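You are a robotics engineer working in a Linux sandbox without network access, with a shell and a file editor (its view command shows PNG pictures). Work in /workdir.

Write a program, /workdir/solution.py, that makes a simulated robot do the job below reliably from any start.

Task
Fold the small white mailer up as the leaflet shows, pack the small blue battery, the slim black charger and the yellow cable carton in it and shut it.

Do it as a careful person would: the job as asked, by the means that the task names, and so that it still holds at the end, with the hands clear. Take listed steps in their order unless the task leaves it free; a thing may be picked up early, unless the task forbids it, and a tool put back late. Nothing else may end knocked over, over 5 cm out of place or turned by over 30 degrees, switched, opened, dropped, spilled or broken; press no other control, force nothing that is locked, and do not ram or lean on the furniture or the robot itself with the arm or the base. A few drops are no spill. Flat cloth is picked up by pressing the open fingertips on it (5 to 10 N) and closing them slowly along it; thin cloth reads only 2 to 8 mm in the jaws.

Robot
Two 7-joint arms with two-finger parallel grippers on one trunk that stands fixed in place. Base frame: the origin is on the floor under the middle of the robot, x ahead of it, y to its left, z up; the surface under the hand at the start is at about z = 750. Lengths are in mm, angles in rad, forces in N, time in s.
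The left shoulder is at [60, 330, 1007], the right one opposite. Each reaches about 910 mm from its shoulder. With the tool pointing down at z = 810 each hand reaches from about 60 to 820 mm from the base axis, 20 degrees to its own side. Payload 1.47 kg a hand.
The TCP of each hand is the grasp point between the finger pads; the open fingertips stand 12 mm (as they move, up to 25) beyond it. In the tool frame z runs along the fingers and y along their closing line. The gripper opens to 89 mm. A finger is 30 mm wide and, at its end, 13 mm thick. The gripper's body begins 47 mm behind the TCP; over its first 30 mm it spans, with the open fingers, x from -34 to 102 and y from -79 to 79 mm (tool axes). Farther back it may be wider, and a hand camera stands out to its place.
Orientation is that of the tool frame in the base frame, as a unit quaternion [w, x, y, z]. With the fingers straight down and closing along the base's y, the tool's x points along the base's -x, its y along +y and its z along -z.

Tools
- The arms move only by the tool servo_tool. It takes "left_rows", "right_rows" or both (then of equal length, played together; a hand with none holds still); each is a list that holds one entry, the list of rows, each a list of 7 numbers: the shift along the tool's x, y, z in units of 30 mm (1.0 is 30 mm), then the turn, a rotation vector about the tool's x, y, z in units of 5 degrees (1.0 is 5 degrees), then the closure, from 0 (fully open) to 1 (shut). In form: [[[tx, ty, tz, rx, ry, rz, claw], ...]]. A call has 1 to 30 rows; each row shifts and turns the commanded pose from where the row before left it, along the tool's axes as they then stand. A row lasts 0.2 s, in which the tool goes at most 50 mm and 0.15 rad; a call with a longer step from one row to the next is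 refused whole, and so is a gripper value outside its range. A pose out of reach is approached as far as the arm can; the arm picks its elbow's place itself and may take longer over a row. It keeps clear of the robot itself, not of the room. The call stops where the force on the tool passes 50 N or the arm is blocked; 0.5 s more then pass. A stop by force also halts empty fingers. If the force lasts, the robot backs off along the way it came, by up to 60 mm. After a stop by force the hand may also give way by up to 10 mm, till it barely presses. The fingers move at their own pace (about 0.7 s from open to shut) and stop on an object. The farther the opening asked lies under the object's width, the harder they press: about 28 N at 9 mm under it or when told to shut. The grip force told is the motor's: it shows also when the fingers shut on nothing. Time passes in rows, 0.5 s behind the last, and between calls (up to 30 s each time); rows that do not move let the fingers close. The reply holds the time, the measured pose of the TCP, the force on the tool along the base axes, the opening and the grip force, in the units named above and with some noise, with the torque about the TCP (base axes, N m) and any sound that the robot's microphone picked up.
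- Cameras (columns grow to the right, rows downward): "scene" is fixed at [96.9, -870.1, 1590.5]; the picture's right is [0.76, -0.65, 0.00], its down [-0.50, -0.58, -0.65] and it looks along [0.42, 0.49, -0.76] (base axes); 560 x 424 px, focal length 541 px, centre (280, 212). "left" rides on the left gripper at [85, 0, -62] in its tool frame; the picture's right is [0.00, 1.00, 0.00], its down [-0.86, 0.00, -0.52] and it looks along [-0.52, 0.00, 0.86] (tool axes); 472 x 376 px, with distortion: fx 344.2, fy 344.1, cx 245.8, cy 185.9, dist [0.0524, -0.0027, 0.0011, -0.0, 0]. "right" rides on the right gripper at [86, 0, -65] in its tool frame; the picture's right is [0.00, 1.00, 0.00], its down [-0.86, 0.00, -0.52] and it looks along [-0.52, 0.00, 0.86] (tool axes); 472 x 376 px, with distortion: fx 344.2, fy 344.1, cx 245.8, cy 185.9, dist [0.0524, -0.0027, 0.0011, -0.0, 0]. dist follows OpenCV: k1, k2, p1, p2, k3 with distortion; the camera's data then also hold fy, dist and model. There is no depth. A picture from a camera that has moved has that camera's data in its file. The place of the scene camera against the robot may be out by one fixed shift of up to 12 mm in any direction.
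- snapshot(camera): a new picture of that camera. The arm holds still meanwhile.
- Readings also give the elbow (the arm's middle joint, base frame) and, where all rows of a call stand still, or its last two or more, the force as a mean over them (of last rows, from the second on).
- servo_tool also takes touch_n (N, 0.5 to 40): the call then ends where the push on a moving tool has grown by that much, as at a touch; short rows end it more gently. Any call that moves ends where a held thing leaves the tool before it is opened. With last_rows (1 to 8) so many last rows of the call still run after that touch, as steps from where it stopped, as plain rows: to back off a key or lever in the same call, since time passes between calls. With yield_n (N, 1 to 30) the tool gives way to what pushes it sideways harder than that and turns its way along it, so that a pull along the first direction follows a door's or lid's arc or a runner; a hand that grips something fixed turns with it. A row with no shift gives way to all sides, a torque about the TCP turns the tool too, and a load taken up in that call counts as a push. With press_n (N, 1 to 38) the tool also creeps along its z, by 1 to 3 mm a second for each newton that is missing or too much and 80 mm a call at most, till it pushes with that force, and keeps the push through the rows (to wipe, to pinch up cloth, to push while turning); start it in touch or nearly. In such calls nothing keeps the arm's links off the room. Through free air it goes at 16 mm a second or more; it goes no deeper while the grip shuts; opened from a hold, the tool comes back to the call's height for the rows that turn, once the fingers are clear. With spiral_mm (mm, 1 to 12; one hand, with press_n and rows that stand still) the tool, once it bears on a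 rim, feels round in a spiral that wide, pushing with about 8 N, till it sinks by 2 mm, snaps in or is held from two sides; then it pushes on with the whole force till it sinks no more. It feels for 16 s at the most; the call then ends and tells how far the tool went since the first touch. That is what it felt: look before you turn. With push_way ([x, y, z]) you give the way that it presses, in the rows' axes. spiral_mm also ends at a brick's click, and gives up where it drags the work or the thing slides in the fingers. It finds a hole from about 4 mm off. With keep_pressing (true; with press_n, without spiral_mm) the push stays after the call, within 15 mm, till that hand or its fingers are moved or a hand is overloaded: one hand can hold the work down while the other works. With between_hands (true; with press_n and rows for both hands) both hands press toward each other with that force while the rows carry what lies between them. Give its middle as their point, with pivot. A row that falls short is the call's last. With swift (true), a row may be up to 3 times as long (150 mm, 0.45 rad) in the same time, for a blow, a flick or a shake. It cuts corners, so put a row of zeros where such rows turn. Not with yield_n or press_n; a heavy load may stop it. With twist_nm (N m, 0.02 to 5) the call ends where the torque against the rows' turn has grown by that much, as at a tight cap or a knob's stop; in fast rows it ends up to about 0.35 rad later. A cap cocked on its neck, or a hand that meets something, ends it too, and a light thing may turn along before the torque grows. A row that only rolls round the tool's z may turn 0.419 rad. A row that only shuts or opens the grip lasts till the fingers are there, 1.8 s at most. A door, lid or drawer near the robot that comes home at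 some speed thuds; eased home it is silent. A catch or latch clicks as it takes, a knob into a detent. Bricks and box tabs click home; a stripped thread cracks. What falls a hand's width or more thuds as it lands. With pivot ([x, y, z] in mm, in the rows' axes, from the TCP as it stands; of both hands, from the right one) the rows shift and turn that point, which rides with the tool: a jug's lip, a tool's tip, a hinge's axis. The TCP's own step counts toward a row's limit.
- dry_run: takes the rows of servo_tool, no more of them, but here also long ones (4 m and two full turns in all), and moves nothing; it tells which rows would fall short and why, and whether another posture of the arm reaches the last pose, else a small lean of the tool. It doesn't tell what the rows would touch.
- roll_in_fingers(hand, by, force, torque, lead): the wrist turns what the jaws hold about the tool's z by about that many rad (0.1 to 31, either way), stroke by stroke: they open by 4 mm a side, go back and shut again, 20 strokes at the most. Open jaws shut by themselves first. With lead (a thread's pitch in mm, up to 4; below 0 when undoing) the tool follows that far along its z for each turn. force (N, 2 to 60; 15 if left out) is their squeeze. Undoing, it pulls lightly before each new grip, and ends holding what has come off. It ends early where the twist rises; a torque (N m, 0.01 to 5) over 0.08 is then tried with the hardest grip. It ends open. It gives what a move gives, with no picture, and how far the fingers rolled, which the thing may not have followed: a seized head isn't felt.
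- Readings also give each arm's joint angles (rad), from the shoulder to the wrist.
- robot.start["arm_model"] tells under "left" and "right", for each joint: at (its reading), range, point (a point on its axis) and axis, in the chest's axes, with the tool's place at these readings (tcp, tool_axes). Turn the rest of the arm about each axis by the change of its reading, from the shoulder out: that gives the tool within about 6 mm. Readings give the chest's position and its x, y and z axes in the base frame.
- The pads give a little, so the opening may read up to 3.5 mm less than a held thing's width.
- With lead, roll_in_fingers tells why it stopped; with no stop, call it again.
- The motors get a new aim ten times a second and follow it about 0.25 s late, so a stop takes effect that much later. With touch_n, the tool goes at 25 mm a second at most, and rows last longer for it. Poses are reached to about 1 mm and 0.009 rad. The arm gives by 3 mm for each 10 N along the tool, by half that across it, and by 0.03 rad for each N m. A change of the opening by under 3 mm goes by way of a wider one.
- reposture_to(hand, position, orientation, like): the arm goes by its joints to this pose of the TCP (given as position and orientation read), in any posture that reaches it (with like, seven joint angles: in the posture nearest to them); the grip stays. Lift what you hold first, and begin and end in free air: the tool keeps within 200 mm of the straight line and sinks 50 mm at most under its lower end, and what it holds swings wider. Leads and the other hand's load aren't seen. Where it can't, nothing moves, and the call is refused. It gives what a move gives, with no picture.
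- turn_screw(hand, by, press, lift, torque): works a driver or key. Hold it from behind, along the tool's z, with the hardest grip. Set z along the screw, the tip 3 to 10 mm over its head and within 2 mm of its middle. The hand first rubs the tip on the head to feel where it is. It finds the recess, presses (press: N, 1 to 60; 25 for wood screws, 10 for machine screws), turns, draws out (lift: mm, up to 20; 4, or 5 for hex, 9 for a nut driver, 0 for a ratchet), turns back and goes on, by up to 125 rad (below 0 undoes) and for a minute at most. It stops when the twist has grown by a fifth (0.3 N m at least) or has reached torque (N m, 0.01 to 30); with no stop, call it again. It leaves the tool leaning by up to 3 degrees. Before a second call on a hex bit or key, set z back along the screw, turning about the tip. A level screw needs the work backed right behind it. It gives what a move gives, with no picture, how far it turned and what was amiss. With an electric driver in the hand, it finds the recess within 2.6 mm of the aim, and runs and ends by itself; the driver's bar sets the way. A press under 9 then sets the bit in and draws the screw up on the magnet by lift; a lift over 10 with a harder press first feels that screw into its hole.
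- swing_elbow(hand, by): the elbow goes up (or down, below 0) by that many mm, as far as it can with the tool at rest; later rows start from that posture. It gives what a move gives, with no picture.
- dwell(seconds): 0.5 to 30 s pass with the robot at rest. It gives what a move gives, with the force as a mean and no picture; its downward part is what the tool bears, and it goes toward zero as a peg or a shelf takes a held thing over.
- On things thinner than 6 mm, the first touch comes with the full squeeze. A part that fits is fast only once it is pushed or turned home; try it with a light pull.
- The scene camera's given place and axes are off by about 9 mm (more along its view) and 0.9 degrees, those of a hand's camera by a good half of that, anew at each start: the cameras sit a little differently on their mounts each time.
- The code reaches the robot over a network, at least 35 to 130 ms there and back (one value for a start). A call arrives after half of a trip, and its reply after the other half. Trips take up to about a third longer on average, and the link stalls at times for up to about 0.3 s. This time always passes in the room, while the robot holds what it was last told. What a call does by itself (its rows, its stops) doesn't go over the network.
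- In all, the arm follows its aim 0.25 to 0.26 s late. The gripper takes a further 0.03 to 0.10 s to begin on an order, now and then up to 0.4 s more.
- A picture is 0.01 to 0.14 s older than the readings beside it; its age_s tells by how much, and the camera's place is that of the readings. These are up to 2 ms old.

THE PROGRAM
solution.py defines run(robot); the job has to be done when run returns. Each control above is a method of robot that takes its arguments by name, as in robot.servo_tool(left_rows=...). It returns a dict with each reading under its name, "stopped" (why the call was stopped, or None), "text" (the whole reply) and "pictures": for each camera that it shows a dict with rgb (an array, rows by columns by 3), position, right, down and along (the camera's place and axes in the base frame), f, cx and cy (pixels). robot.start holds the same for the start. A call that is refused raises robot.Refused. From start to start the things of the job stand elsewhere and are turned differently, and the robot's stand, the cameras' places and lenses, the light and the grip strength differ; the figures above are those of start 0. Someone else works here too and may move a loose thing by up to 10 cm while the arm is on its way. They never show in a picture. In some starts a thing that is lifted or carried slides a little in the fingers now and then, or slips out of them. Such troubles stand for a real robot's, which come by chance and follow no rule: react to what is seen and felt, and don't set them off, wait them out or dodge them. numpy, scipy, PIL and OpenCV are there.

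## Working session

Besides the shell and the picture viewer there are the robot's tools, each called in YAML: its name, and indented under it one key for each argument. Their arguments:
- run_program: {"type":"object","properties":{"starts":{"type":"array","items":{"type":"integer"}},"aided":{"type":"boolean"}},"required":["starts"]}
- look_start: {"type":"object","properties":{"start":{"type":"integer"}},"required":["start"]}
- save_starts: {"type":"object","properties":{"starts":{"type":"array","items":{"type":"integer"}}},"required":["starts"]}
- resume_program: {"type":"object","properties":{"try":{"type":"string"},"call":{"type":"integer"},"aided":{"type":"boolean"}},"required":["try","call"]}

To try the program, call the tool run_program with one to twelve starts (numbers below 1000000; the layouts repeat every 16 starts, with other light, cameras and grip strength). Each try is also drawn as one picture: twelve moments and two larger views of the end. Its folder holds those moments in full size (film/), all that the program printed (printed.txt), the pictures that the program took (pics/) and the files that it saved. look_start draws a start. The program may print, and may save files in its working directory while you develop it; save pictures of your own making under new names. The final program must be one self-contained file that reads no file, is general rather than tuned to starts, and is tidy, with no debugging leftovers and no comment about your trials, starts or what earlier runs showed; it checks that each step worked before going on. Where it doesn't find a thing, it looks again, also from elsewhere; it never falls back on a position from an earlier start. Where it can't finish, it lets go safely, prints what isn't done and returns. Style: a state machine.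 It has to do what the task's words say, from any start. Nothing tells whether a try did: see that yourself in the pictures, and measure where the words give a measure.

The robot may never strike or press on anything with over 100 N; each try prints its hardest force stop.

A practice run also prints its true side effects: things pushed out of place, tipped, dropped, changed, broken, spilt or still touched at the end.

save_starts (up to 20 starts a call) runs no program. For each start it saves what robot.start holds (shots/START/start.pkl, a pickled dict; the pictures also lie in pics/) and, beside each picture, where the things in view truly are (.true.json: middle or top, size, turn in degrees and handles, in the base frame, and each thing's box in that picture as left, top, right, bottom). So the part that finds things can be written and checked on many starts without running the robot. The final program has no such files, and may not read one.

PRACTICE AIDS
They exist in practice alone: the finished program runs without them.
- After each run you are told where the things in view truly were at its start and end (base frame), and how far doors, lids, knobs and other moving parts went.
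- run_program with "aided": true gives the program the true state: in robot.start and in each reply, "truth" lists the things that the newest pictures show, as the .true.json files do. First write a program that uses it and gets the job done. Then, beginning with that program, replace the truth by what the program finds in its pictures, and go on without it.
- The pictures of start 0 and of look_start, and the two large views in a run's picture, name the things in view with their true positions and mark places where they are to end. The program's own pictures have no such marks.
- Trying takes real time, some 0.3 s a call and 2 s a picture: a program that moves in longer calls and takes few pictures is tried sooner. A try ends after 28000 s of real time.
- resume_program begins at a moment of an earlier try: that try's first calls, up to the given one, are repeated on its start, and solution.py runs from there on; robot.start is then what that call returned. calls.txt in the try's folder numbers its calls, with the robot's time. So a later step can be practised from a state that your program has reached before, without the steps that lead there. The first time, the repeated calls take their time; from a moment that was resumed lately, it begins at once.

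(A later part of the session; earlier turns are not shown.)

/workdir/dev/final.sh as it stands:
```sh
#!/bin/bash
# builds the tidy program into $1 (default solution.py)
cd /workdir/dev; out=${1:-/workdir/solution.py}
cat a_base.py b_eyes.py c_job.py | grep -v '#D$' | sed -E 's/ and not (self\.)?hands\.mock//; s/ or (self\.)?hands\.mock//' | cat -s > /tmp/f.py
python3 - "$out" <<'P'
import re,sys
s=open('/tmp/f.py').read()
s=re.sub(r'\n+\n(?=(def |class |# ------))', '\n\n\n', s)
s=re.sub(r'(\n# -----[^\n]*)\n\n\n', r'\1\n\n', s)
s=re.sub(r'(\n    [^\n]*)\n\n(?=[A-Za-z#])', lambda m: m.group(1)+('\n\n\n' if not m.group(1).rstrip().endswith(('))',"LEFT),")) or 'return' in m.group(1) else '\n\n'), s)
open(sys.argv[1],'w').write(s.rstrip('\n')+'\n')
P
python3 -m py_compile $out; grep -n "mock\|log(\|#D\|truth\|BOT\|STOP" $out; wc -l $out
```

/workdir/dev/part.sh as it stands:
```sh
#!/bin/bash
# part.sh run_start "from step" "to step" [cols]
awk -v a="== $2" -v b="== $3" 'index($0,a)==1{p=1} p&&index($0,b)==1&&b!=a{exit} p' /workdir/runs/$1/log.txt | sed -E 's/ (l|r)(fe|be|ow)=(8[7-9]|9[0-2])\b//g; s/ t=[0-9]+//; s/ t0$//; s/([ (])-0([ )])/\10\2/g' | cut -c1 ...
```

```bash
cd /workdir; for s in 145 150; do echo "--- $s"; grep -B9 -A8 "^TROUBLE" runs/080_start$s/log.txt | grep -v POSTURE | cut -c1-200; done; echo; for d in runs/080_*; do echo -n "$(basename $d) "; grep "^packed" $d/log.txt | tr '\n' ' '; echo; done
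```

```text
--- 145
[82] down t=162 l(10 21 31)F(-3 4 16) r(157 -0 9)F(-0 -1 27) bw=146 fw=77 lbe=-19 rbe=-19 rfe=-10 M(1 -3 1) y1 t0
[83] down t=163 l(10 20 30)F(-4 3 21) r(157 -0 9)F(1 -1 27) bw=148 fw=77 lbe=-26 rbe=-26 rfe=-10 M(1 -3 1) y1 t0
[84] down t=164 l(10 20 28)F(-4 3 22) r(157 -0 9)F(0 -2 26) bw=150 fw=77 lbe=-31 rbe=-31 rfe=-10 M(1 -3 1) y1 t0
[85] down t=165 l(10 19 26)F(-4 1 25) r(157 -0 9)F(1 -1 26) bw=152 fw=75 lbe=-39 rbe=-39 rfe=-10 M(1 -3 1) y1 t0
[86] down t=166 l(10 18 23)F(-7 -0 26) r(158 -0 9)F(1 -0 26) bw=156 fw=68 lbe=-51 l=-2 rbe=-51 rfe=-10 M(1 -3 1) y1 t0
[87] 118 t=169 l(11 -20 169)F(-0 0 0) r(157 -0 9)F(1 -1 27) bw=116 fw=65 rbe=-24 rfe=-10 M(1 -3 2) y1 t0
[89] rest t=174 l(-100 71 250)F(-0 -1 -0) r(197 -1 120)F(-0 0 -0) bw=89 fw=65 rbe=-24 rfe=-10 M(1 -3 2) y1 t0
== fold the right ears cpu 36
   [94] look share 0.69 moved (1.5 -2.5 0.9) at [447.0, 14.0, -89.0] {'front': 96, 'back': 88, 'lid': 5, 'tipped': 0} err (0.2 0.6 -0.5)
TROUBLE the mailer is not where it was
[94] trouble t=188 l(-182 -38 190)F(1 -0 1) r(183 -38 190)F(-1 -1 0) lbe=-24 lfe=-10 rbe=-24 rfe=-10 M(1 -3 2) y1 t0
== fold the right ears cpu 37
   [107] look share 0.85 moved (0.0 0.0 0.0) at [444.0, 15.0, -89.0] {'front': 80, 'back': 90, 'lid': 3, 'tipped': 0} err (-0.6 -1.7 -0.2)
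edge 382.0 {'left': [-2.9, -1.7, -1.2, -2.7, -2.8, 1.2], 'right': [0.9, -5.7, -5.0, 0.2, -0.0, -1.6]}
   [116] look share 0.71 moved (1.1 2.5 -0.3) at [447.0, 14.0, -89.0] {'front': 80, 'back': 90, 'lid': 3, 'tipped': 0} err (0.5 0.8 -0.5)
[119] pinched t=247 l(-40 -54 31)F(-1 -0 4)w3.0 bw=86 fw=85 lbe=-24 lfe=-10 rfe=-10 M(-0 0 2) y0 t0
[122] held t=249 l(-40 -55 31)F(-2 1 10)w2.6 r(183 -38 190)F(0 -1 -0) bw=86 fw=84 lbe=-24 lfe=-10 rfe=-10 M(-1 1 1) y0 t0
   [123] look share 0.81 moved (-2.8 0.9 0.1) at [446.0, 17.0, -89.0] {'front': 85, 'back': 86, 'lid': 2, 'tipped': 0} err (-1.9 0.4 -0.4)
--- 150
[181] opened t=374 l(-51 -53 14)F(1 1 12)w2.9 r(70 -17 58)F(-0 -1 -0)w48.1 fw=86 lbe=89 lfe=89 liw=86 low=90 lwt=94 rbe=91 rfe=97 M(0 0 2) y-0 t1
[182] over t=376 l(-51 -53 13)F(1 1 11)w2.9 r(67 -12 41)F(1 -0 0)w48.1 bw=85 fw=86 lbe=89 lfe=89 liw=86 low=90 lwt=94 rbe=91 rfe=97 M(-1 -1 2) y-0 t1
[183] low t=377 l(-51 -53 13)F(2 1 12)w2.9 r(71 -13 9)F(1 -0 -0)w41.2 bw=85 fw=86 lbe=89 lfe=89 liw=86 low=90 lwt=94 rbe=91 rfe=97 M(-1 -1 2) y-0 t1
[185] squeezed t=383 l(-52 -53 13)F(1 1 11)w2.9 r(84 -12 7)F(-1 -1 3)w3.0 bw=85 fw=86 lbe=89 lfe=89 liw=86 low=90 lwt=94 rbe=91 rfe=90 M(-1 -1 2) y-0 t0 tabl(80.7 0.1)
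[186] sq eased t=386 l(-52 -53 13)F(1 1 11)w2.9 r(84 -13 5)F(-0 -0 0)w9.3 bw=85 fw=86 lbe=89 lfe=89 liw=86 low=90 lwt=94 rbe=91 rfe=90 M(-1 -1 2) y-0 t1 tabl(80.7 0.1)
[188] squeezed t=396 l(-52 -53 13)F(-0 1 12)w3.2 r(84 -12 7)F(-0 1 1)w3.4 bw=85 fw=86 lbe=89 lfe=89 liw=86 low=90 lwt=94 rbe=91 rfe=89 M(-1 -1 2) y1 t0 tabl(80.7 0.1)
[189] sq eased t=398 l(-52 -53 13)F(1 1 11)w3.0 r(85 -12 4)F(0 -0 0)w10.0 fw=86 lbe=89 lfe=89 liw=86 low=90 lwt=94 rbe=91 rfe=90 M(-1 -1 2) y-0 t0 tabl(80.6 0.1)
[191] squeezed t=407 l(-52 -53 12)F(1 1 9)w2.9 r(84 -13 8)F(-0 -0 3)w3.1 bw=85 fw=86 lbe=89 lfe=89 liw=86 low=90 lwt=94 rbe=91 rfe=90 M(-1 -1 2) y1 t0 tabl(80.6 0.1)
[192] sq eased t=409 l(-52 -54 12)F(1 0 10)w2.7 r(84 -13 6)F(0 0 -0)w9.8 bw=85 fw=86 lbe=89 lfe=89 liw=86 low=90 lwt=94 rbe=91 rfe=90 M(-1 -1 2) y-0 t0 tabl(80.6 0.1)
TROUBLE the side wall was not in the fingers
[194] trouble t=413 l(-52 -54 12)F(-1 -0 11)w2.7 r(84 -14 85)F(-1 1 1)w29.9 fw=86 lbe=89 lfe=89 liw=86 low=90 lwt=94 rbe=91 rfe=90 M(-1 -2 2) y-0 t0
[195] released t=416 l(-51 -61 98)F(0 0 -0)w42.1 fw=86 lfe=89 liw=86 low=90 lwt=94 rbe=91 rfe=90 M(1 0 1) y1 t0
== fold the right side cpu 43
   [202] look share 0.84 moved (-2.3 -0.1 0.3) at [449.0, 81.0, 271.0] {'front': 88, 'back': 87, 'lid': 0, 'tipped': 0} err (-3.3 -0.1 -0.3)
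[205] pinched t=436 l(-49 -52 8)F(-0 -1 3)w2.8 bw=85 fw=86 lbe=89 lfe=89 liw=86 low=90 lwt=94 rbe=91 rfe=90 M(2 0 2) y0 t0
[208] held t=439 l(-49 -52 8)F(3 1 14)w2.8 r(183 -38 190)F(-2 -1 1) bw=85 fw=86 lbe=89 lfe=89 liw=86 low=90 lwt=94 rbe=91 rfe=90 M(2 0 2) y0 t1
   [209] look share 0.86 moved (0.3 -1.2 0.4) at [448.0, 81.0, 271.0] {'front': 88, 'back': 85, 'lid': 3, 'tipped': 0} err (-2.1 -1.2 0.1)
   stands out right outer 16475 8178.0 8181.0 0.49

080_start137 packed [-56.   7.  -2.] packed [49.  2.  1.] packed [-7. -5.  1.] 
080_start144 packed [-57.   5.  -0.] packed [49.  4. -0.] packed [-7. -1. -0.] 
080_start145 packed [-53.   7.  -0.] packed [49.  2. -0.] packed [-5.  4. -1.] 
080_start146 packed [-56.  10.   1.] packed [51.  2.  0.] packed [-5. -4.  3.] 
080_start147 packed [-54.   7.   0.] packed [50. -3.  0.] packed [-2. -2.  0.] 
080_start148 packed [-54.   5.  -0.] packed [51.  1. -0.] packed [0. 2. 3.] 
080_start149 packed [-55.  10.  -1.] packed [51.  1.  1.] packed [ -2. -11.   0.] 
080_start150 packed [-53.   9.   0.] packed [53.  5.  0.] packed [-1. -0.  5.] 
080_start151 packed [-56.   7.   0.] packed [51.  4.  0.] packed [-3. -4. -1.] 
080_start152 packed [-53.   6.  -1.] packed [51.  5.  1.] packed [-1.  1.  1.] 
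080_start153 packed [-54.   6.   0.] packed [49.  6.  0.] packed [-5.  0. -3.] 
080_start154 packed [-54.  10.   0.] packed [50.  1.  0.] packed [-5.  6.  1.] 
```

```bash
cd /workdir; dev/part.sh 080_start150 "fold the right side" "pack the charger" 200 | grep -v POSTURE | sed -E 's/ (lbe|lfe|liw|low|lwt|bw|fw)=[-0-9]+//g; s/l\([-0-9 ]+\)F\([-0-9 ]+\)w[0-9.]+ //' | cut -c1-150 | head -48; sed -n '/^def on_side\|^def over_side/,/^$/p' dev/c_job.py; sed -n '/    def raise_side/,/    def fold_wing/p' dev/c_job.py | grep -v '#D$' | head -130
```

```text
== fold the right side cpu 40
[159] released r(50 -59 98)F(0 -1 0)w41.8 rfe=97 M(0 -0 1) y-1
   [167] look share 0.85 moved (-2.2 -0.2 -0.2) at [448.0, 81.0, 270.0] {'front': 87, 'back': 87, 'lid': 1, 'tipped': 0} err (-2.1 0.1 0.4)
[170] pinched rfe=97 M(2 0 1) y-0
[173] held r(183 -38 191)F(0 1 0) rfe=97 M(3 0 2) y-0
   [174] look share 0.89 moved (-0.7 -0.3 0.1) at [448.0, 82.0, 271.0] {'front': 86, 'back': 86, 'lid': 2, 'tipped': 0} err (-3.2 0.2 0.5)
[175] aloft r(252 -19 17)F(0 0 0) rfe=97 M(0 2 2) y1
[177] lifted r(195 -20 42)F(0 0 0) rfe=97 M(3 2 2) y1
[179] raised r(91 -18 96)F(1 0 0) rfe=97 M(0 0 2) y-0 t1
[180] turned r(98 -13 99)F(1 0 0) rfe=97 M(0 0 2) y-0 t1
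[181] opened r(70 -17 58)F(0 -1 0)w48.1 rfe=97 M(0 0 2) y-0 t1
[182] over r(67 -12 41)F(1 0 0)w48.1 rfe=97 M(-1 -1 2) y-0 t1
[183] low r(71 -13 9)F(1 0 -0)w41.2 rfe=97 M(-1 -1 2) y-0 t1
[185] squeezed r(84 -12 7)F(-1 -1 3)w3.0 M(-1 -1 2) y-0 t0 tabl(80.7 0.1)
[186] sq eased r(84 -13 5)F(0 -0 0)w9.3 M(-1 -1 2) y-0 t1 tabl(80.7 0.1)
[188] squeezed r(84 -12 7)F(0 1 1)w3.4 M(-1 -1 2) y1 t0 tabl(80.7 0.1)
[189] sq eased r(85 -12 4)F(0 0 0)w10.0 M(-1 -1 2) y-0 t0 tabl(80.6 0.1)
[191] squeezed r(84 -13 8)F(0 -0 3)w3.1 M(-1 -1 2) y1 t0 tabl(80.6 0.1)
[192] sq eased r(84 -13 6)F(0 0 0)w9.8 M(-1 -1 2) y-0 t0 tabl(80.6 0.1)
TROUBLE the side wall was not in the fingers
[194] trouble r(84 -14 85)F(-1 1 1)w29.9 M(-1 -2 2) y-0
[195] released M(1 0 1) y1
== fold the right side cpu 43
   [202] look share 0.84 moved (-2.3 -0.1 0.3) at [449.0, 81.0, 271.0] {'front': 88, 'back': 87, 'lid': 0, 'tipped': 0} err (-3.3 -0.1 -0.3)
[205] pinched M(2 0 2) y0
[208] held r(183 -38 190)F(-2 -1 1) M(2 0 2) y0 t1
   [209] look share 0.86 moved (0.3 -1.2 0.4) at [448.0, 81.0, 271.0] {'front': 88, 'back': 85, 'lid': 3, 'tipped': 0} err (-2.1 -1.2 0.1)
   stands out right outer 16475 8178.0 8181.0 0.49
[210] aloft r(251 -19 17)F(0 0 -1) M(1 1 20) y0 t10
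[212] lifted r(195 -20 42)F(1 -1 0) riw=7 row=24 rwt=8 M(2 1 4) y0
[214] raised r(91 -20 97)F(1 1 0) riw=5 rwt=6 M(1 -1 2) y-1
[215] turned r(97 -12 98)F(1 0 0) riw=4 rwt=5 M(1 -1 2) y-1
[216] opened r(71 -17 59)F(2 0 2)w47.7 rbe=93 rfe=93 riw=10 rwt=80 M(0 -1 1) y-1
[217] over r(67 -11 43)F(1 -1 3)w48.1 rfe=93 riw=19 rwt=96 M(0 -1 1) y-1
[218] low r(71 -11 9)F(0 1 3)w40.9 riw=55 rwt=96 M(0 -1 1) y-1
[220] squeezed r(85 -12 10)F(3 -3 10)w9.3 riw=106 rwt=74 M(0 -1 1) y-1 t0 tabl(80.7 0.1) tabr(81.9 2.4)
[221] sq eased r(85 -12 5)F(-1 0 -0)w10.5 riw=101 rwt=79 M(0 -1 2) y-1 t0 tabl(80.7 0.1) tabr(81.4 1.8)
   ODD 223 ['heard: click'] 
[223] squeezed r(85 -12 9)F(1 -1 7)w9.5 riw=100 rwt=80 M(0 -1 1) y-1 t0 tabl(80.7 0.1) tabr(81.8 1.7)
[224] sq eased r(85 -12 5)F(0 0 1)w10.0 riw=100 rwt=80 M(0 -2 1) y-1 t0 tabl(80.6 0.1) tabr(81.4 1.7)
[227] press r(85 -8 67)F(1 -1 2) riw=99 rwt=80 M(0 -2 1) y-1 t0 tabl(80.6 0.1) tabr(80.7 1.7)
[228] press r(84 -8 67)F(0 -1 8) riw=99 rwt=80 M(0 -2 1) y-1 t0 tabl(80.6 0.1) tabr(80.7 1.6)
[229] press r(83 -8 65)F(0 -3 12) riw=90 rwt=89 M(0 -2 1) y-1 t0 tabl(80.6 0.1) tabr(80.6 0.5)
[230] press r(83 -8 65)F(5 -7 21) riw=85 rwt=94 M(0 -2 1) y-1 t0 tabl(80.6 0.1) tabr(80.6 -0.0)
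def over_side(u, z, lean, width=0., rows=1, camera=None):
    """Fingers across a side wall, with the edge of the inner pad at u and z."""
    R = grip(camera or np.interp(lean, (8, 24), (270, 252)), 0, lean)
    return tip_at(vec(u, -12, z) + R[:, 1] * math.copysign(width / 2, R[0, 1]), R, width, rows)

    def raise_side(self, hand):
        """Tips the mailer to get a finger under the side's end, and lifts the side upright."""
        hands, holder, R = self.hands, OTHER[hand], from_the_side(-10, 56)

        def at(u, z):
            return mirrored(corner((u, -18, z), R, Z), SIDE[hand])

        def under(angle):
            radius = np.interp(angle, (30, 80), (112, 106))
            return at(*(vec(88.2, CARD / 2, 0) + radius * flat(angle) + CARD / 2 * flat(angle - 90))[:2])

        down = hands.unloaded(holder, rows=4)
        up = turned(down, vec(88 * SIDE[holder], 0, -2), rot(Y, 10 * SIDE[holder]))
        hands.go({hand: [at(190, 70), at(245, 55), at(245, 30)], holder: [down, moved(up, 0, 0, 1)]})
        hands.move(hand, at(198, 30))
        hands.go({hand: [under(angle) for angle in (17, 20, 23, 26, 29)], holder: [slow(down, 5)]})
        hands.move(holder, hands.bearing(holder, 14 * Z))
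        self.follow()
        hands.move(hand, *(under(angle) for angle in (36, 44, 52, 60, 69, 77, 86, 94)))
        self.own(hand, over_side(97, 99, 30, camera=175), over_side(99, 99, 12, camera=200),
                 over_side(97, 99, 12, camera=255))

    def roll_over(self, hand):
        """The inner finger rolls the raised side over the ears while the outer one catches the outer wall."""
        self.own(hand, over_side(84, 99, 16), over_side(72, 96, 21), over_side(62, 89, 24),
                 *(over_side(57, 83, 24, width) for width in (0, 12, 25, 38, 48, 48)), over_side(51, 75, 23, 48, 2),
                 over_side(48, 66.5, 19, 48, 2))

    def roll_over_again(self, hand):
        """Brings back a side that has sprung out.  Its creases are soft now, so the outer finger has to lead."""
        def at(u, z, lean=50, width=80):
            return over_side(u - width * cosd(lean), z + width * sind(lean), lean, width, 2)

        self.travel({hand: self.by_way_of_side(hand, at(215, 90))})
        self.own(hand, at(215, 40), at(175, 38), at(140, 35), at(120, 38), at(105, 40), at(93, 40))
        self.own(hand, at(92, 40, 42, 72), at(92, 40, 35, 64), at(92, 41, 28, 56), at(92, 42, 22, 50))

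    def lower_inner_wall(self, hand):
        self.own(hand, *(over_side(*point, 48, 2) for point in ((45, 56, 13), (43, 45, 8))))
        self.own(hand, *(over_side(91 - width, z, lean, width, 2)
                         for width, z, lean in ((45, 33, 4), (43, 21, 0), (41, 9, 0))))
        for outwards in (3, 5):
            if self.hands.force(hand)[2] < 14:
                break
            self.own(hand, *(over_side(91 + outwards - width, z, 0, width, 3)
                             for width, z in ((49, 32), (46, 20), (44, 9))))

    def squeeze_side(self, hand):
        """Fingers astride the side shut it and bear down on it, so that its tab enters the floor's slot."""
        def at(width, z, rows=2):
            return tip_at((min(91 - width / 2, SIDE_WALL), -12, z), grip(270), width, rows)

        hands = self.hands
        self.own(hand, at(34, 10, 1), at(27, 10, 1), at(20, 10), at(16, 9.5))
        for _ in range(3):
            self.own(hand, at(12.5, 9), at(9.4, 8.3), at(6.3, 7.6), at(3.2, 7), at(0, 6.3, 3))
            squeezed = hands.width(hand)
            self.own(hand, at(3.2, 6), at(6.4, 5.5, 3), at(9.6, 5.3))
            if 'click' in hands.heard or hands.mock:
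                break
            self.own(hand, at(12.8, 5.5), slow(at(12.8, 9), 3))
        u, v, z = hands.tip(hand)
        self.own(hand, *(tip_at((abs(u) - max(0, width - 26) / 2, v, z + up), grip(270), width)
                         for width, up in ((14, 0.5), (26, 1), (30, 2), (30, 3), (30, 32), (30, 75))))
        if not 6.5 < squeezed < 13 and not hands.mock:
            raise Trouble('the side wall was not in the fingers')

    def seat_tab(self, hand):
        """Presses on top of the side wall until its tab is right home."""
        hands, way = self.hands, tip_at((SIDE_WALL, -8, RIM), grip(270))
        self.own(hand, slow(moved(way, 0, 0, 24), 2), slow(moved(way, 0, 0, 4), 2))
        for _ in range(6):
            hands.move(hand, hands.aim(hand, -4 * Z, rows=2))
            if hands.force(hand)[2] > 13:
                break
        height = hands.tip(hand)[2]
        hands.move(hand, hands.aim(hand, 70 * Z, rows=3))
        if abs(height - RIM) > 4:
            raise Trouble('the side wall does not stand')

    def stand_back_wall(self, hand):
        """The side only rolls over a back wall that stands upright; a push on the wing stands it up."""
        R = from_the_side(-22)
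        self.travel({hand: [tip_at((165, 30, 115), R)]})
        self.own(hand, *(tip_at((u, v, 105), R, rows=rows) for u, v, rows in (
            (160, 125, 1), (112, 125, 1), (112, 95, 1), (112, 75, 1),
            (112, 55, 2), (112, 68, 2), (112, 90, 1), (170, 90, 1))))
        self.angles['back'] = 86.

    def fold_side(self, hand):
        hands = self.hands
        view = self.hold(OTHER[hand], low=True)
        creases = [f'{hand} {name}' for name in ('outer', 'top', 'inner')]
        shut = {**self.angles, **dict.fromkeys(creases, 90.), 'front': 86., 'back': 86., 'lid': 1., 'tipped': 0.}
        unfolded = dict.fromkeys(creases, 0.)
        if self.angles.get(creases[0]) and self.eyes.stands_out(view, hands.frame, shut, unfolded) < 0.4:
            self.roll_over_again(hand)
        else:
            hands.heard = ''
            self.angles.update(unfolded)
            if self.angles['back'] < 83 or hand == LEFT:
                self.stand_back_wall(hand)
            self.raise_side(hand)
            self.angles = shut
            self.roll_over(hand)
        self.lower_inner_wall(hand)
        self.squeeze_side(hand)
        self.seat_tab(hand)
        if 'click' not in hands.heard and not hands.mock:
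            raise Trouble('the tab did not click')

    def fold_wing(self, hand):
```

```bash
cd /workdir; sed -n '/    def approach(/,/    def lean_on_wall/p' dev/c_job.py | grep -v '#D$'
```

```text
    def approach(self, hand, thing, way):
        """Goes near a way in a thing's frame and finds the thing anew.  Returns the way in the mailer's frame."""
        before = self.loose[thing]
        self.hands.travel({hand: descent(self.within(before, way))})
        views = [self.eyes.view(hand)]
        score, place = self.eyes.find_thing(views, thing, before, 45)
        place = place._replace(yaw=before.yaw + wrap(2 * (place.yaw - before.yaw)) / 2)
        if score < 0.45 or norm(place.origin - before.origin) > 20 or abs(place.yaw - before.yaw) > 20:
            missed, self.missed = self.missed, before
            if norm(missed.origin - before.origin) > 6:
                raise Trouble(f'the {thing.name} is not where it was')
            place = before   # a new search has found it there again, so it is the close view that misleads
        self.loose[thing] = place
        return self.within(place, way)

    def drag_clear(self, hand, thing):
        """Presses on top of a thing that is too far off or hemmed in, and drags it to where it can be grasped."""
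        hands, start, goals = self.hands, self.loose[thing], []
        obstacles = self.obstacles(thing)
        for distance, azimuth in itertools.product((45, 85, 125, 165), range(60, 301, 20)):
            path = start.origin + np.linspace(0.25, 1, 4)[:, None] * distance * flat(azimuth)
            goal = Frame(*path[-1, :2], start.yaw)
            margin = min(min(distances(path, cuboid).min() for cuboid in obstacles) - thing.length / 2, 15)
            if margin > -10:
                goals.append((min(margin, self.best_grasp(hand, thing, goal)[0]) - distance / 20, goal))
        if not goals:
            raise Trouble(f'the {thing.name} is hemmed in')
        goal = max(goals)[1]
        ways = [corner((0, 0, thing.height), grip(azimuth + flip, azimuth, lean), -Z)
                for azimuth in range(0, 360, 30) for lean, flip in ((15, 0), (25, 0), (35, 180))]
        way = max(ways, key=lambda way: min(self.room(hand, thing, place, way) for place in (start, goal)))
        way = self.approach(hand, thing, way)
        hands.move(hand, slow(drawn_back(way, 40), 4))
        self.land(hand, way, 8, above=12)
        shift = (goal.origin - self.loose[thing].origin) @ hands.frame.axes
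        hands.move(hand, hands.aim(hand, shift), step=8)
        hands.move(hand, hands.aim(hand, 15 * Z, rows=2), *clenched(descent(hands.aim(hand))[::-1]))
        self.loose[thing] = goal._replace(yaw=self.loose[thing].yaw)

    def grasps(self, hand, thing):
        return abs(self.hands.width(hand) - thing.width + 1) < 4 or self.hands.mock

    def check_grasp(self, hand, thing):
        if not self.grasps(hand, thing):
            raise Trouble(f'the {thing.name} is not in the fingers')

    def pick(self, hand, thing):
        """Grasps a thing.  Returns the grasp in the frame of the place where it lay."""
        hands = self.hands
        if self.best_grasp(hand, thing, self.loose[thing])[0] < 5:
            self.drag_clear(hand, thing)
        margin, grasp = self.best_grasp(hand, thing, self.loose[thing])
        if margin < -5:
            raise Trouble(f'there is no room to grasp the {thing.name}')
        way = self.approach(hand, thing, grasp)
        hands.move(hand, drawn_back(way, 22))
        if hands.move(hand, way, step=5, touch_n=4):
            raise Trouble(f'the fingers met the top of the {thing.name}')
        grasp = tip_at(grasp.p + grasp.R[:, 2] * tip_length(grasp.claw), grasp.R, thing.width)._replace(claw=1.)
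        shut = self.within(self.loose[thing], grasp)
        hands.move(hand, slow(shut, 3), slow(shut, 2))
        self.check_grasp(hand, thing)
        return grasp

    def lift(self, hand, thing, grasp):
        shut = self.within(self.loose[thing], grasp)
        self.hands.move(hand, slow(moved(shut, 0, 0, 30), 2), *clenched(descent(shut)[::-1]))
        self.check_grasp(hand, thing)

    def put_back(self, hand, thing, grasp):
        hands, shut = self.hands, self.within(self.loose[thing], grasp)
        hands.travel({hand: [hands.risen(hand, OVER_LID), *clenched(descent(shut)), drawn_back(shut, 25)]})
        hands.move(hand, shut, step=5, touch_n=3)

    def look_inside(self, hand):
        """Looks straight down into the mailer."""
        way = viewing((0, 35, 10), grip(270, 90, 20), 360)
        self.hands.travel({hand: [way._replace(claw=self.hands.claw[hand])]})
        return self.look(hand)

    def put(self, hand, thing, u, push):
        """Sets the held thing down in the mailer at `u`, and pushes it on to one side."""
        hands, R = self.hands, grip(270, 270, 10)

        def at(u, z, width, rows=1):
            return tip_at((u, 3, z), R, width, rows)

        def held(z):
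            return at(u, z, thing.width)._replace(claw=1.)

        before = hands.frame
        if self.look_inside(hand)[1] < 8:   # the held thing hides much, so only a clear change counts
            hands.frame = before
        self.check_grasp(hand, thing)
        # For the thing that goes between the others, the fingers stay above these.
        low = thing.height - 10 + CARD if push else CHARGER.height + CARD + 4.5
        hands.move(hand, moved(held(OVER_LID), 0, -25, 0), held(130), held(90))
        hands.move(hand, held(low), step=5, touch_n=4)
        height = max(low, hands.tip(hand)[2])
        if height > 48:
            raise Trouble(f'something is in the way of the {thing.name}')
        ways = [at(u, height, thing.width + 8, 4), at(u, max(height, 30), thing.width + 8, 2)]
        if push and height < low + 10:
            inner, last = u - push * (thing.width / 2 + 15), push * (60.5 - thing.width)
            ways += [at(inner, 30, 0, 3), at(inner, 12, 0, 2), at(last, 12, 0, 6), at(last - 6 * push, 14, 0)]
        hands.move(hand, *ways, drawn_back(slow(ways[-1], 2), 90),
                   moved(drawn_back(ways[-1], 90), 0, -10, OVER_LID - 100))

    def pack(self, thing, u, push):
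        self.release()
        if thing not in self.loose:
            self.seek_things()
        hand = LEFT if self.loose.get(thing, self.home).y > self.hands.frame.y else RIGHT
        self.park(OTHER[hand])
        if thing in self.loose:   # else it may have slipped from the fingers into the mailer
            grasp = self.pick(hand, thing)
            if not push:
                faces = [place.x - math.copysign(other.width / 2, place.x) for other, place in self.packed.items()]
                u = np.clip(sum(faces) / 2, -10, 10)
            try:
                self.lift(hand, thing, grasp)
                self.put(hand, thing, u, push)
            except (Trouble, self.robot.Refused):
                if self.grasps(hand, thing):
                    self.put_back(hand, thing, grasp)
                raise
            del self.loose[thing]
        score, place = self.eyes.find_thing(self.look_inside(hand)[:1], thing, self.hands.frame, 70, packed=True)
        frame = self.hands.frame
        u, v, _ = frame.local(place.origin)
        if score < 0.5 or abs(v) > CREASE - thing.width / 2 + 5:
            raise Trouble(f'the {thing.name} is not to be seen in the mailer')
        self.packed[thing] = Frame(u, v, wrap(2 * (place.yaw - frame.yaw)) / 2)

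    # ------------------------------------------------------------ the lid

    def lean_on_wall(self):
```

```bash
cd /workdir; for f in $(grep -l "TROUBLE.*\(left the tool\|slipped\|no longer\)" runs/0[5-8]*/log.txt); do echo "--- $f"; grep -B3 -A9 "TROUBLE.*\(left the tool\|slipped\|no longer\)" $f | grep -E "gripped|trouble|saw|packed|==" | sed -E 's/ (lbe|lfe|rbe|rfe|liw|riw|low|row|lwt|rwt|bw|fw)=[-0-9]+//g' | cut -c1-130 | head -7; done
```

```text
--- runs/068_start43/log.txt
   [293] saw small blue battery 0.83 [708.0, 214.0, 18.0] err -1 3 0
[296] gripped t=646 l(-182 285 7)F(-0 0 -2)w54.5 M(-0 7 1) y-0 t0
[298] trouble t=652 l(-76 163 244)F(1 -0 1) r(219 9 248)F(0 -0 -0) M(-0 7 1) y-0 t0
== pack the battery cpu 69
   [304] saw small blue battery 0.85 [647.0, 156.0, 99.0] err 0 1 0
   [307] saw small blue battery 0.84 [644.0, 155.0, 99.0] err -3 -0 0
[310] gripped t=672 l(-127 219 7)F(-0 0 -1)w54.8 M(-0 7 1) y-0 t0
--- runs/070_start61/log.txt
   [226] saw slim black charger 0.86 [596.0, -144.0, 135.0] err -4 -0 -1
[229] gripped t=456 r(103 221 6)F(-0 -0 -1)w36.1 M(-1 -1 1) y-0 t0
[231] trouble t=463 l(-221 10 245)F(-1 -0 -0) r(21 78 243)F(-0 -0 0) M(-1 -1 1) y-0 t0
== pack the charger cpu 55
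   [237] saw small blue battery 0.87 [528.0, 149.0, 45.0] err 0 -2 0
   [237] saw slim black charger 0.30 [501.0, -72.0, 135.0] err 0 -2 6
   [237] saw yellow cable carton 0.94 [636.0, -339.0, 124.0] err 0 1 0
--- runs/080_start144/log.txt
   [266] saw small blue battery 0.85 [665.0, 162.0, 32.0] err 1 -0 0
[269] gripped t=547 l(-184 291 8)F(0 0 -2)w55.1 M(2 -1 1) y-0 t0
[271] trouble t=552 l(-151 235 235)F(0 -1 -0) r(219 12 245)F(-0 0 1) M(2 -1 1) y-0 t0
== pack the battery cpu 59
   [278] saw small blue battery 0.85 [640.0, 169.0, 16.0] err 0 -0 0
   [283] saw small blue battery 0.85 [642.0, 166.0, 16.0] err 2 -3 0
[286] gripped t=579 l(-189 269 9)F(-0 0 -1)w55.0 M(2 -1 1) y-0 t0
```

```bash
cd /workdir; dev/final.sh; awk 'length>120' solution.py | wc -l; python3 dev/lint.py solution.py; python3 -m py_compile solution.py && echo ok; grep -nE "truth|mock|#D|log\(|pickle|open\(" solution.py | head; wc -l solution.py; diff dev/final_v1.py solution.py; cp solution.py dev/final_v2.py
```

```text
1728 /workdir/solution.py
0
ok
1728 solution.py
730c730,733
<         return view.card[place].sum() / (view.card[place].sum() + view.table[place].sum() + 60)
---
>         around = cv2.dilate(np.uint8(place), np.ones((51, 51))) > cv2.dilate(expected | unfolded, np.ones((25, 25)))
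>         sheen = min(0.74, np.percentile(view.pale[around], 30)) if around.any() else 0.   # pales the table in places
>         card = (view.card * (view.pale > sheen + 0.1))[place].sum()
>         return card / (np.maximum(view.card, view.table)[place].sum() + 60)
1515c1518
<         """Takes a thing up.  Returns the grasp in the frame of the place where it lay."""
---
>         """Grasps a thing.  Returns the grasp in the frame of the place where it lay."""
1530,1531d1532
<         hands.move(hand, slow(moved(shut, 0, 0, 30), 2), *clenched(descent(shut)[::-1]))
<         self.check_grasp(hand, thing)
1533a1535,1539
>     def lift(self, hand, thing, grasp):
>         shut = self.within(self.loose[thing], grasp)
>         self.hands.move(hand, slow(moved(shut, 0, 0, 30), 2), *clenched(descent(shut)[::-1]))
>         self.check_grasp(hand, thing)
> 
1584a1591
>                 self.lift(hand, thing, grasp)
1604c1611
<         if self.angles.get('lid', 0.) < 20:
---
>         if not self.angles.get('flap'):   # once folded, the flap hangs over the front wall
1610a1618
>             self.lost = True
1655c1663
<         if hands.force(LEFT)[2] > 10 or hands.width(LEFT) > 54:
---
>         if hands.force(LEFT)[2] > 10 or hands.tip(LEFT)[2] > 135:
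1695c1703
< TRIES = 5
---
> TRIES = 8
```

run_program:
  starts: [155,156,157,158,159,161,163,165,166,167,169,171]

```text
start 155: the program ran to its end; ended at 690 s after 337 calls; force stops 0; side effects: none; picture: runs/081_start155/film.png
truly, at the start (base frame, mm): small white mailer middle [580.0, -80.0, 751.0], turned -83.0 degrees; small blue battery middle [708.0, 208.0, 759.0], turned 17.0 degrees; small white mailer inside top [584.0, -79.0, 753.0], turned -83.0 degrees; slim black charger middle [728.0, -272.0, 758.0], turned -133.0 degrees; yellow cable carton middle [795.0, -387.0, 758.0], turned -79.0 degrees; small white mailer right front ear middle [512.0, -197.0, 751.0], turned to -0.0 degrees (shut 90.0, open 0.0); small white mailer right inner wall middle [604.0, -267.0, 751.0], turned to -0.0 degrees (shut 90.0, open 0.0); small white mailer right wall top middle [599.0, -233.0, 751.0], turned to -0.0 degrees (shut 90.0, open 0.0); small white mailer left front ear middle [485.0, 17.0, 751.0], turned to -0.0 degrees (shut 90.0, open 0.0); small white mailer left inner wall middle [555.0, 108.0, 751.0], turned to -0.0 degrees (shut 90.0, open 0.0); small white mailer right outer wall middle [595.0, -199.0, 751.0], turned to -0.0 degrees (shut 90.0, open 0.0); small white mailer left wall top middle [560.0, 74.0, 751.0], turned to -0.0 degrees (shut 90.0, open 0.0); small white mailer left outer wall middle [564.0, 39.0, 751.0], turned to -0.0 degrees (shut 90.0, open 0.0); small white mailer front wall middle [498.0, -90.0, 751.0], turned to 0.0 degrees (shut 90.0, open 0.0); small white mailer left back ear middle [647.0, 37.0, 751.0], turned to 0.0 degrees (shut 90.0, open 0.0); small white mailer right back ear middle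 [674.0, -176.0, 751.0], turned to 0.0 degrees (shut 90.0, open 0.0)
truly, at the end (base frame, mm): small white mailer left wall top middle [453.0, 88.0, 814.0], turned to 92.8 degrees (shut 90.0, open 0.0); small white mailer left outer wall middle [453.0, 92.0, 783.0], turned to 89.6 degrees (shut 90.0, open 0.0); small white mailer left lid wing middle [455.0, 80.0, 789.0], turned to 90.2 degrees (shut 90.0, open 0.0); small white mailer left inner wall middle [453.0, 85.0, 784.0], turned to 86.6 degrees (shut 90.0, open 0.0); small white mailer left front ear middle [421.0, 89.0, 784.0], turned to 89.5 degrees (shut 90.0, open 0.0); small white mailer right wall top middle [449.0, -82.0, 814.0], turned to 92.7 degrees (shut 90.0, open 0.0); small white mailer lid middle [452.0, 3.0, 812.0], turned to 92.2 degrees (shut 90.0, open 0.0); small white mailer right outer wall middle [449.0, -85.0, 783.0], turned to 89.6 degrees (shut 90.0, open 0.0); small white mailer right lid wing middle [452.0, -74.0, 789.0], turned to 90.3 degrees (shut 90.0, open 0.0); small white mailer right inner wall middle [449.0, -78.0, 784.0], turned to 86.7 degrees (shut 90.0, open 0.0); small white mailer right front ear middle [417.0, -81.0, 784.0], turned to 89.5 degrees (shut 90.0, open 0.0); small white mailer back wall middle [502.0, 2.0, 783.0], turned to 90.5 degrees (shut 90.0, open 0.0); small white mailer tuck flap middle [402.0, 4.0, 782.0], turned to 87.2 degrees (shut 90.0, open 0.0); small white mailer front wall middle [396.0, 4.0, 783.0], turned to 84.4 degrees (shut 90.0, open 0.0)
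truly, parts that move: small white mailer right front ear turns from 90 (shut) to 0 (open) degrees: -0 at the start, -0.3 to 172 on the way, 89.5 at the end; small white mailer right inner wall turns from 90 (shut) to 0 (open) degrees: -0 at the start, -0.1 to 102.3 on the way, 86.7 at the end; small white mailer right wall top turns from 90 (shut) to 0 (open) degrees: -0 at the start, -1.1 to 94.8 on the way, 92.7 at the end; small white mailer left front ear turns from 90 (shut) to 0 (open) degrees: -0 at the start, -0 to 172 on the way, 89.5 at the end; small white mailer left inner wall turns from 90 (shut) to 0 (open) degrees: -0 at the start, -0 to 101.5 on the way, 86.6 at the end; small white mailer right outer wall turns from 90 (shut) to 0 (open) degrees: -0 at the start, -0 to 90.7 on the way, 89.6 at the end; small white mailer left wall top turns from 90 (shut) to 0 (open) degrees: -0 at the start, -0 to 94.2 on the way, 92.8 at the end; small white mailer left outer wall turns from 90 (shut) to 0 (open) degrees: -0 at the start, -0 to 90.9 on the way, 89.6 at the end
The mailer is folded, packed and shut.

start 156: the program ran to its end; ended at 779 s after 371 calls; force stops 0; side effects: none; picture: runs/081_start156/film.png
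truly, at the start (base frame, mm): small white mailer middle [432.0, 64.0, 751.0], turned -77.0 degrees; small blue battery middle [669.0, 242.0, 759.0], turned 46.0 degrees; small white mailer inside top [436.0, 65.0, 753.0], turned -77.0 degrees; slim black charger middle [610.0, -81.0, 758.0], turned 92.0 degrees; yellow cable carton middle [590.0, -194.0, 758.0], turned -111.0 degrees; small white mailer right inner wall middle [474.0, -120.0, 751.0], turned to -0.0 degrees (shut 90.0, open 0.0); small white mailer right wall top middle [466.0, -87.0, 751.0], turned to -0.0 degrees (shut 90.0, open 0.0); small white mailer right outer wall middle [458.0, -53.0, 751.0], turned to -0.0 degrees (shut 90.0, open 0.0); small white mailer right front ear middle [376.0, -59.0, 751.0], turned to -0.0 degrees (shut 90.0, open 0.0); small white mailer right back ear middle [535.0, -23.0, 751.0], turned to 0.0 degrees (shut 90.0, open 0.0); small white mailer left inner wall middle [390.0, 248.0, 751.0], turned to -0.0 degrees (shut 90.0, open 0.0); small white mailer left wall top middle [398.0, 215.0, 751.0], turned to -0.0 degrees (shut 90.0, open 0.0); small white mailer left outer wall middle [405.0, 181.0, 751.0], turned to -0.0 degrees (shut 90.0, open 0.0); small white mailer front wall middle [351.0, 45.0, 751.0], turned to 0.0 degrees (shut 90.0, open 0.0); small white mailer left back ear middle [488.0, 187.0, 751.0], turned to 0.0 degrees (shut 90.0, open 0.0); small white mailer left front ear middle [329.0, 151.0, 751.0], turned to -0.0 degrees (shut 90.0, open 0.0)
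truly, at the end (base frame, mm): small white mailer left wall top middle [408.0, 121.0, 815.0], turned to 90.2 degrees (shut 90.0, open 0.0); small white mailer left outer wall middle [408.0, 124.0, 783.0], turned to 89.5 degrees (shut 90.0, open 0.0); small white mailer left lid wing middle [412.0, 112.0, 789.0], turned to 90.8 degrees (shut 90.0, open 0.0); small white mailer left inner wall middle [408.0, 117.0, 784.0], turned to 89.1 degrees (shut 90.0, open 0.0); small white mailer left front ear middle [377.0, 122.0, 784.0], turned to 89.4 degrees (shut 90.0, open 0.0); small white mailer right wall top middle [403.0, -50.0, 814.0], turned to 93.1 degrees (shut 90.0, open 0.0); small white mailer lid middle [409.0, 35.0, 812.0], turned to 93.9 degrees (shut 90.0, open 0.0); small white mailer right outer wall middle [403.0, -53.0, 783.0], turned to 89.5 degrees (shut 90.0, open 0.0); small white mailer right lid wing middle [408.0, -41.0, 789.0], turned to 90.6 degrees (shut 90.0, open 0.0); small white mailer right inner wall middle [403.0, -46.0, 783.0], turned to 86.2 degrees (shut 90.0, open 0.0); small white mailer right back ear middle [433.0, -51.0, 782.0], turned to 89.4 degrees (shut 90.0, open 0.0); small white mailer right front ear middle [371.0, -49.0, 784.0], turned to 89.4 degrees (shut 90.0, open 0.0); small white mailer back wall middle [458.0, 34.0, 783.0], turned to 88.8 degrees (shut 90.0, open 0.0); small white mailer tuck flap middle [358.0, 37.0, 782.0], turned to 85.3 degrees (shut 90.0, open 0.0); small white mailer front wall middle [351.0, 37.0, 783.0], turned to 84.5 degrees (shut 90.0, open 0.0); mailer leaflet middle [653.0, -492.0, 883.0], turned -98.0 degrees
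truly, parts that move: small white mailer right inner wall turns from 90 (shut) to 0 (open) degrees: -0 at the start, -0 to 101.6 on the way, 86.2 at the end; small white mailer right wall top turns from 90 (shut) to 0 (open) degrees: -0 at the start, -1.1 to 96 on the way, 93.1 at the end; small white mailer right outer wall turns from 90 (shut) to 0 (open) degrees: -0 at the start, -0.1 to 90.7 on the way, 89.5 at the end; small white mailer right front ear turns from 90 (shut) to 0 (open) degrees: -0 at the start, -35.5 to 172 on the way, 89.4 at the end; small white mailer right back ear turns from 90 (shut) to 0 (open) degrees: 0 at the start, -38.8 to 172 on the way, 89.4 at the end; small white mailer left inner wall turns from 90 (shut) to 0 (open) degrees: -0 at the start, -0 to 105.5 on the way, 89.1 at the end; small white mailer left wall top turns from 90 (shut) to 0 (open) degrees: -0 at the start, -0 to 96.1 on the way, 90.2 at the end; small white mailer left outer wall turns from 90 (shut) to 0 (open) degrees: -0 at the start, -0 to 90.7 on the way, 89.5 at the end
Trouble in "fold the right ears": the mailer is not where it was
The mailer is folded, packed and shut.

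start 157: the program ran to its end; ended at 692 s after 356 calls; force stops 0; side effects: none; picture: runs/081_start157/film.png
truly, at the start (base frame, mm): small white mailer middle [457.0, -38.0, 751.0], turned 162.0 degrees; small blue battery middle [528.0, 151.0, 759.0], turned 45.0 degrees; small white mailer inside top [456.0, -41.0, 753.0], turned 162.0 degrees; slim black charger middle [645.0, -216.0, 758.0], turned -44.0 degrees; yellow cable carton middle [636.0, -340.0, 758.0], turned -56.0 degrees; small white mailer right front ear middle [380.0, 73.0, 751.0], turned to -0.0 degrees (shut 90.0, open 0.0); small white mailer front wall middle [482.0, 41.0, 751.0], turned to 0.0 degrees (shut 90.0, open 0.0); small white mailer tuck flap middle [384.0, -268.0, 751.0], turned to -0.0 degrees (shut 90.0, open 0.0); small white mailer left lid wing middle [503.0, -225.0, 751.0], turned to 0.0 degrees (shut 90.0, open 0.0); small white mailer right outer wall middle [343.0, -1.0, 751.0], turned to -0.0 degrees (shut 90.0, open 0.0); small white mailer lid middle [408.0, -194.0, 751.0], turned to -0.0 degrees (shut 90.0, open 0.0); small white mailer left front ear middle [585.0, 8.0, 751.0], turned to -0.0 degrees (shut 90.0, open 0.0); small white mailer right lid wing middle [312.0, -164.0, 751.0], turned to 0.0 degrees (shut 90.0, open 0.0); small white mailer left back ear middle [535.0, -148.0, 751.0], turned to 0.0 degrees (shut 90.0, open 0.0); small white mailer back wall middle [432.0, -117.0, 751.0], turned to -0.0 degrees (shut 90.0, open 0.0); small white mailer left outer wall middle [572.0, -74.0, 751.0], turned to -0.0 degrees (shut 90.0, open 0.0)
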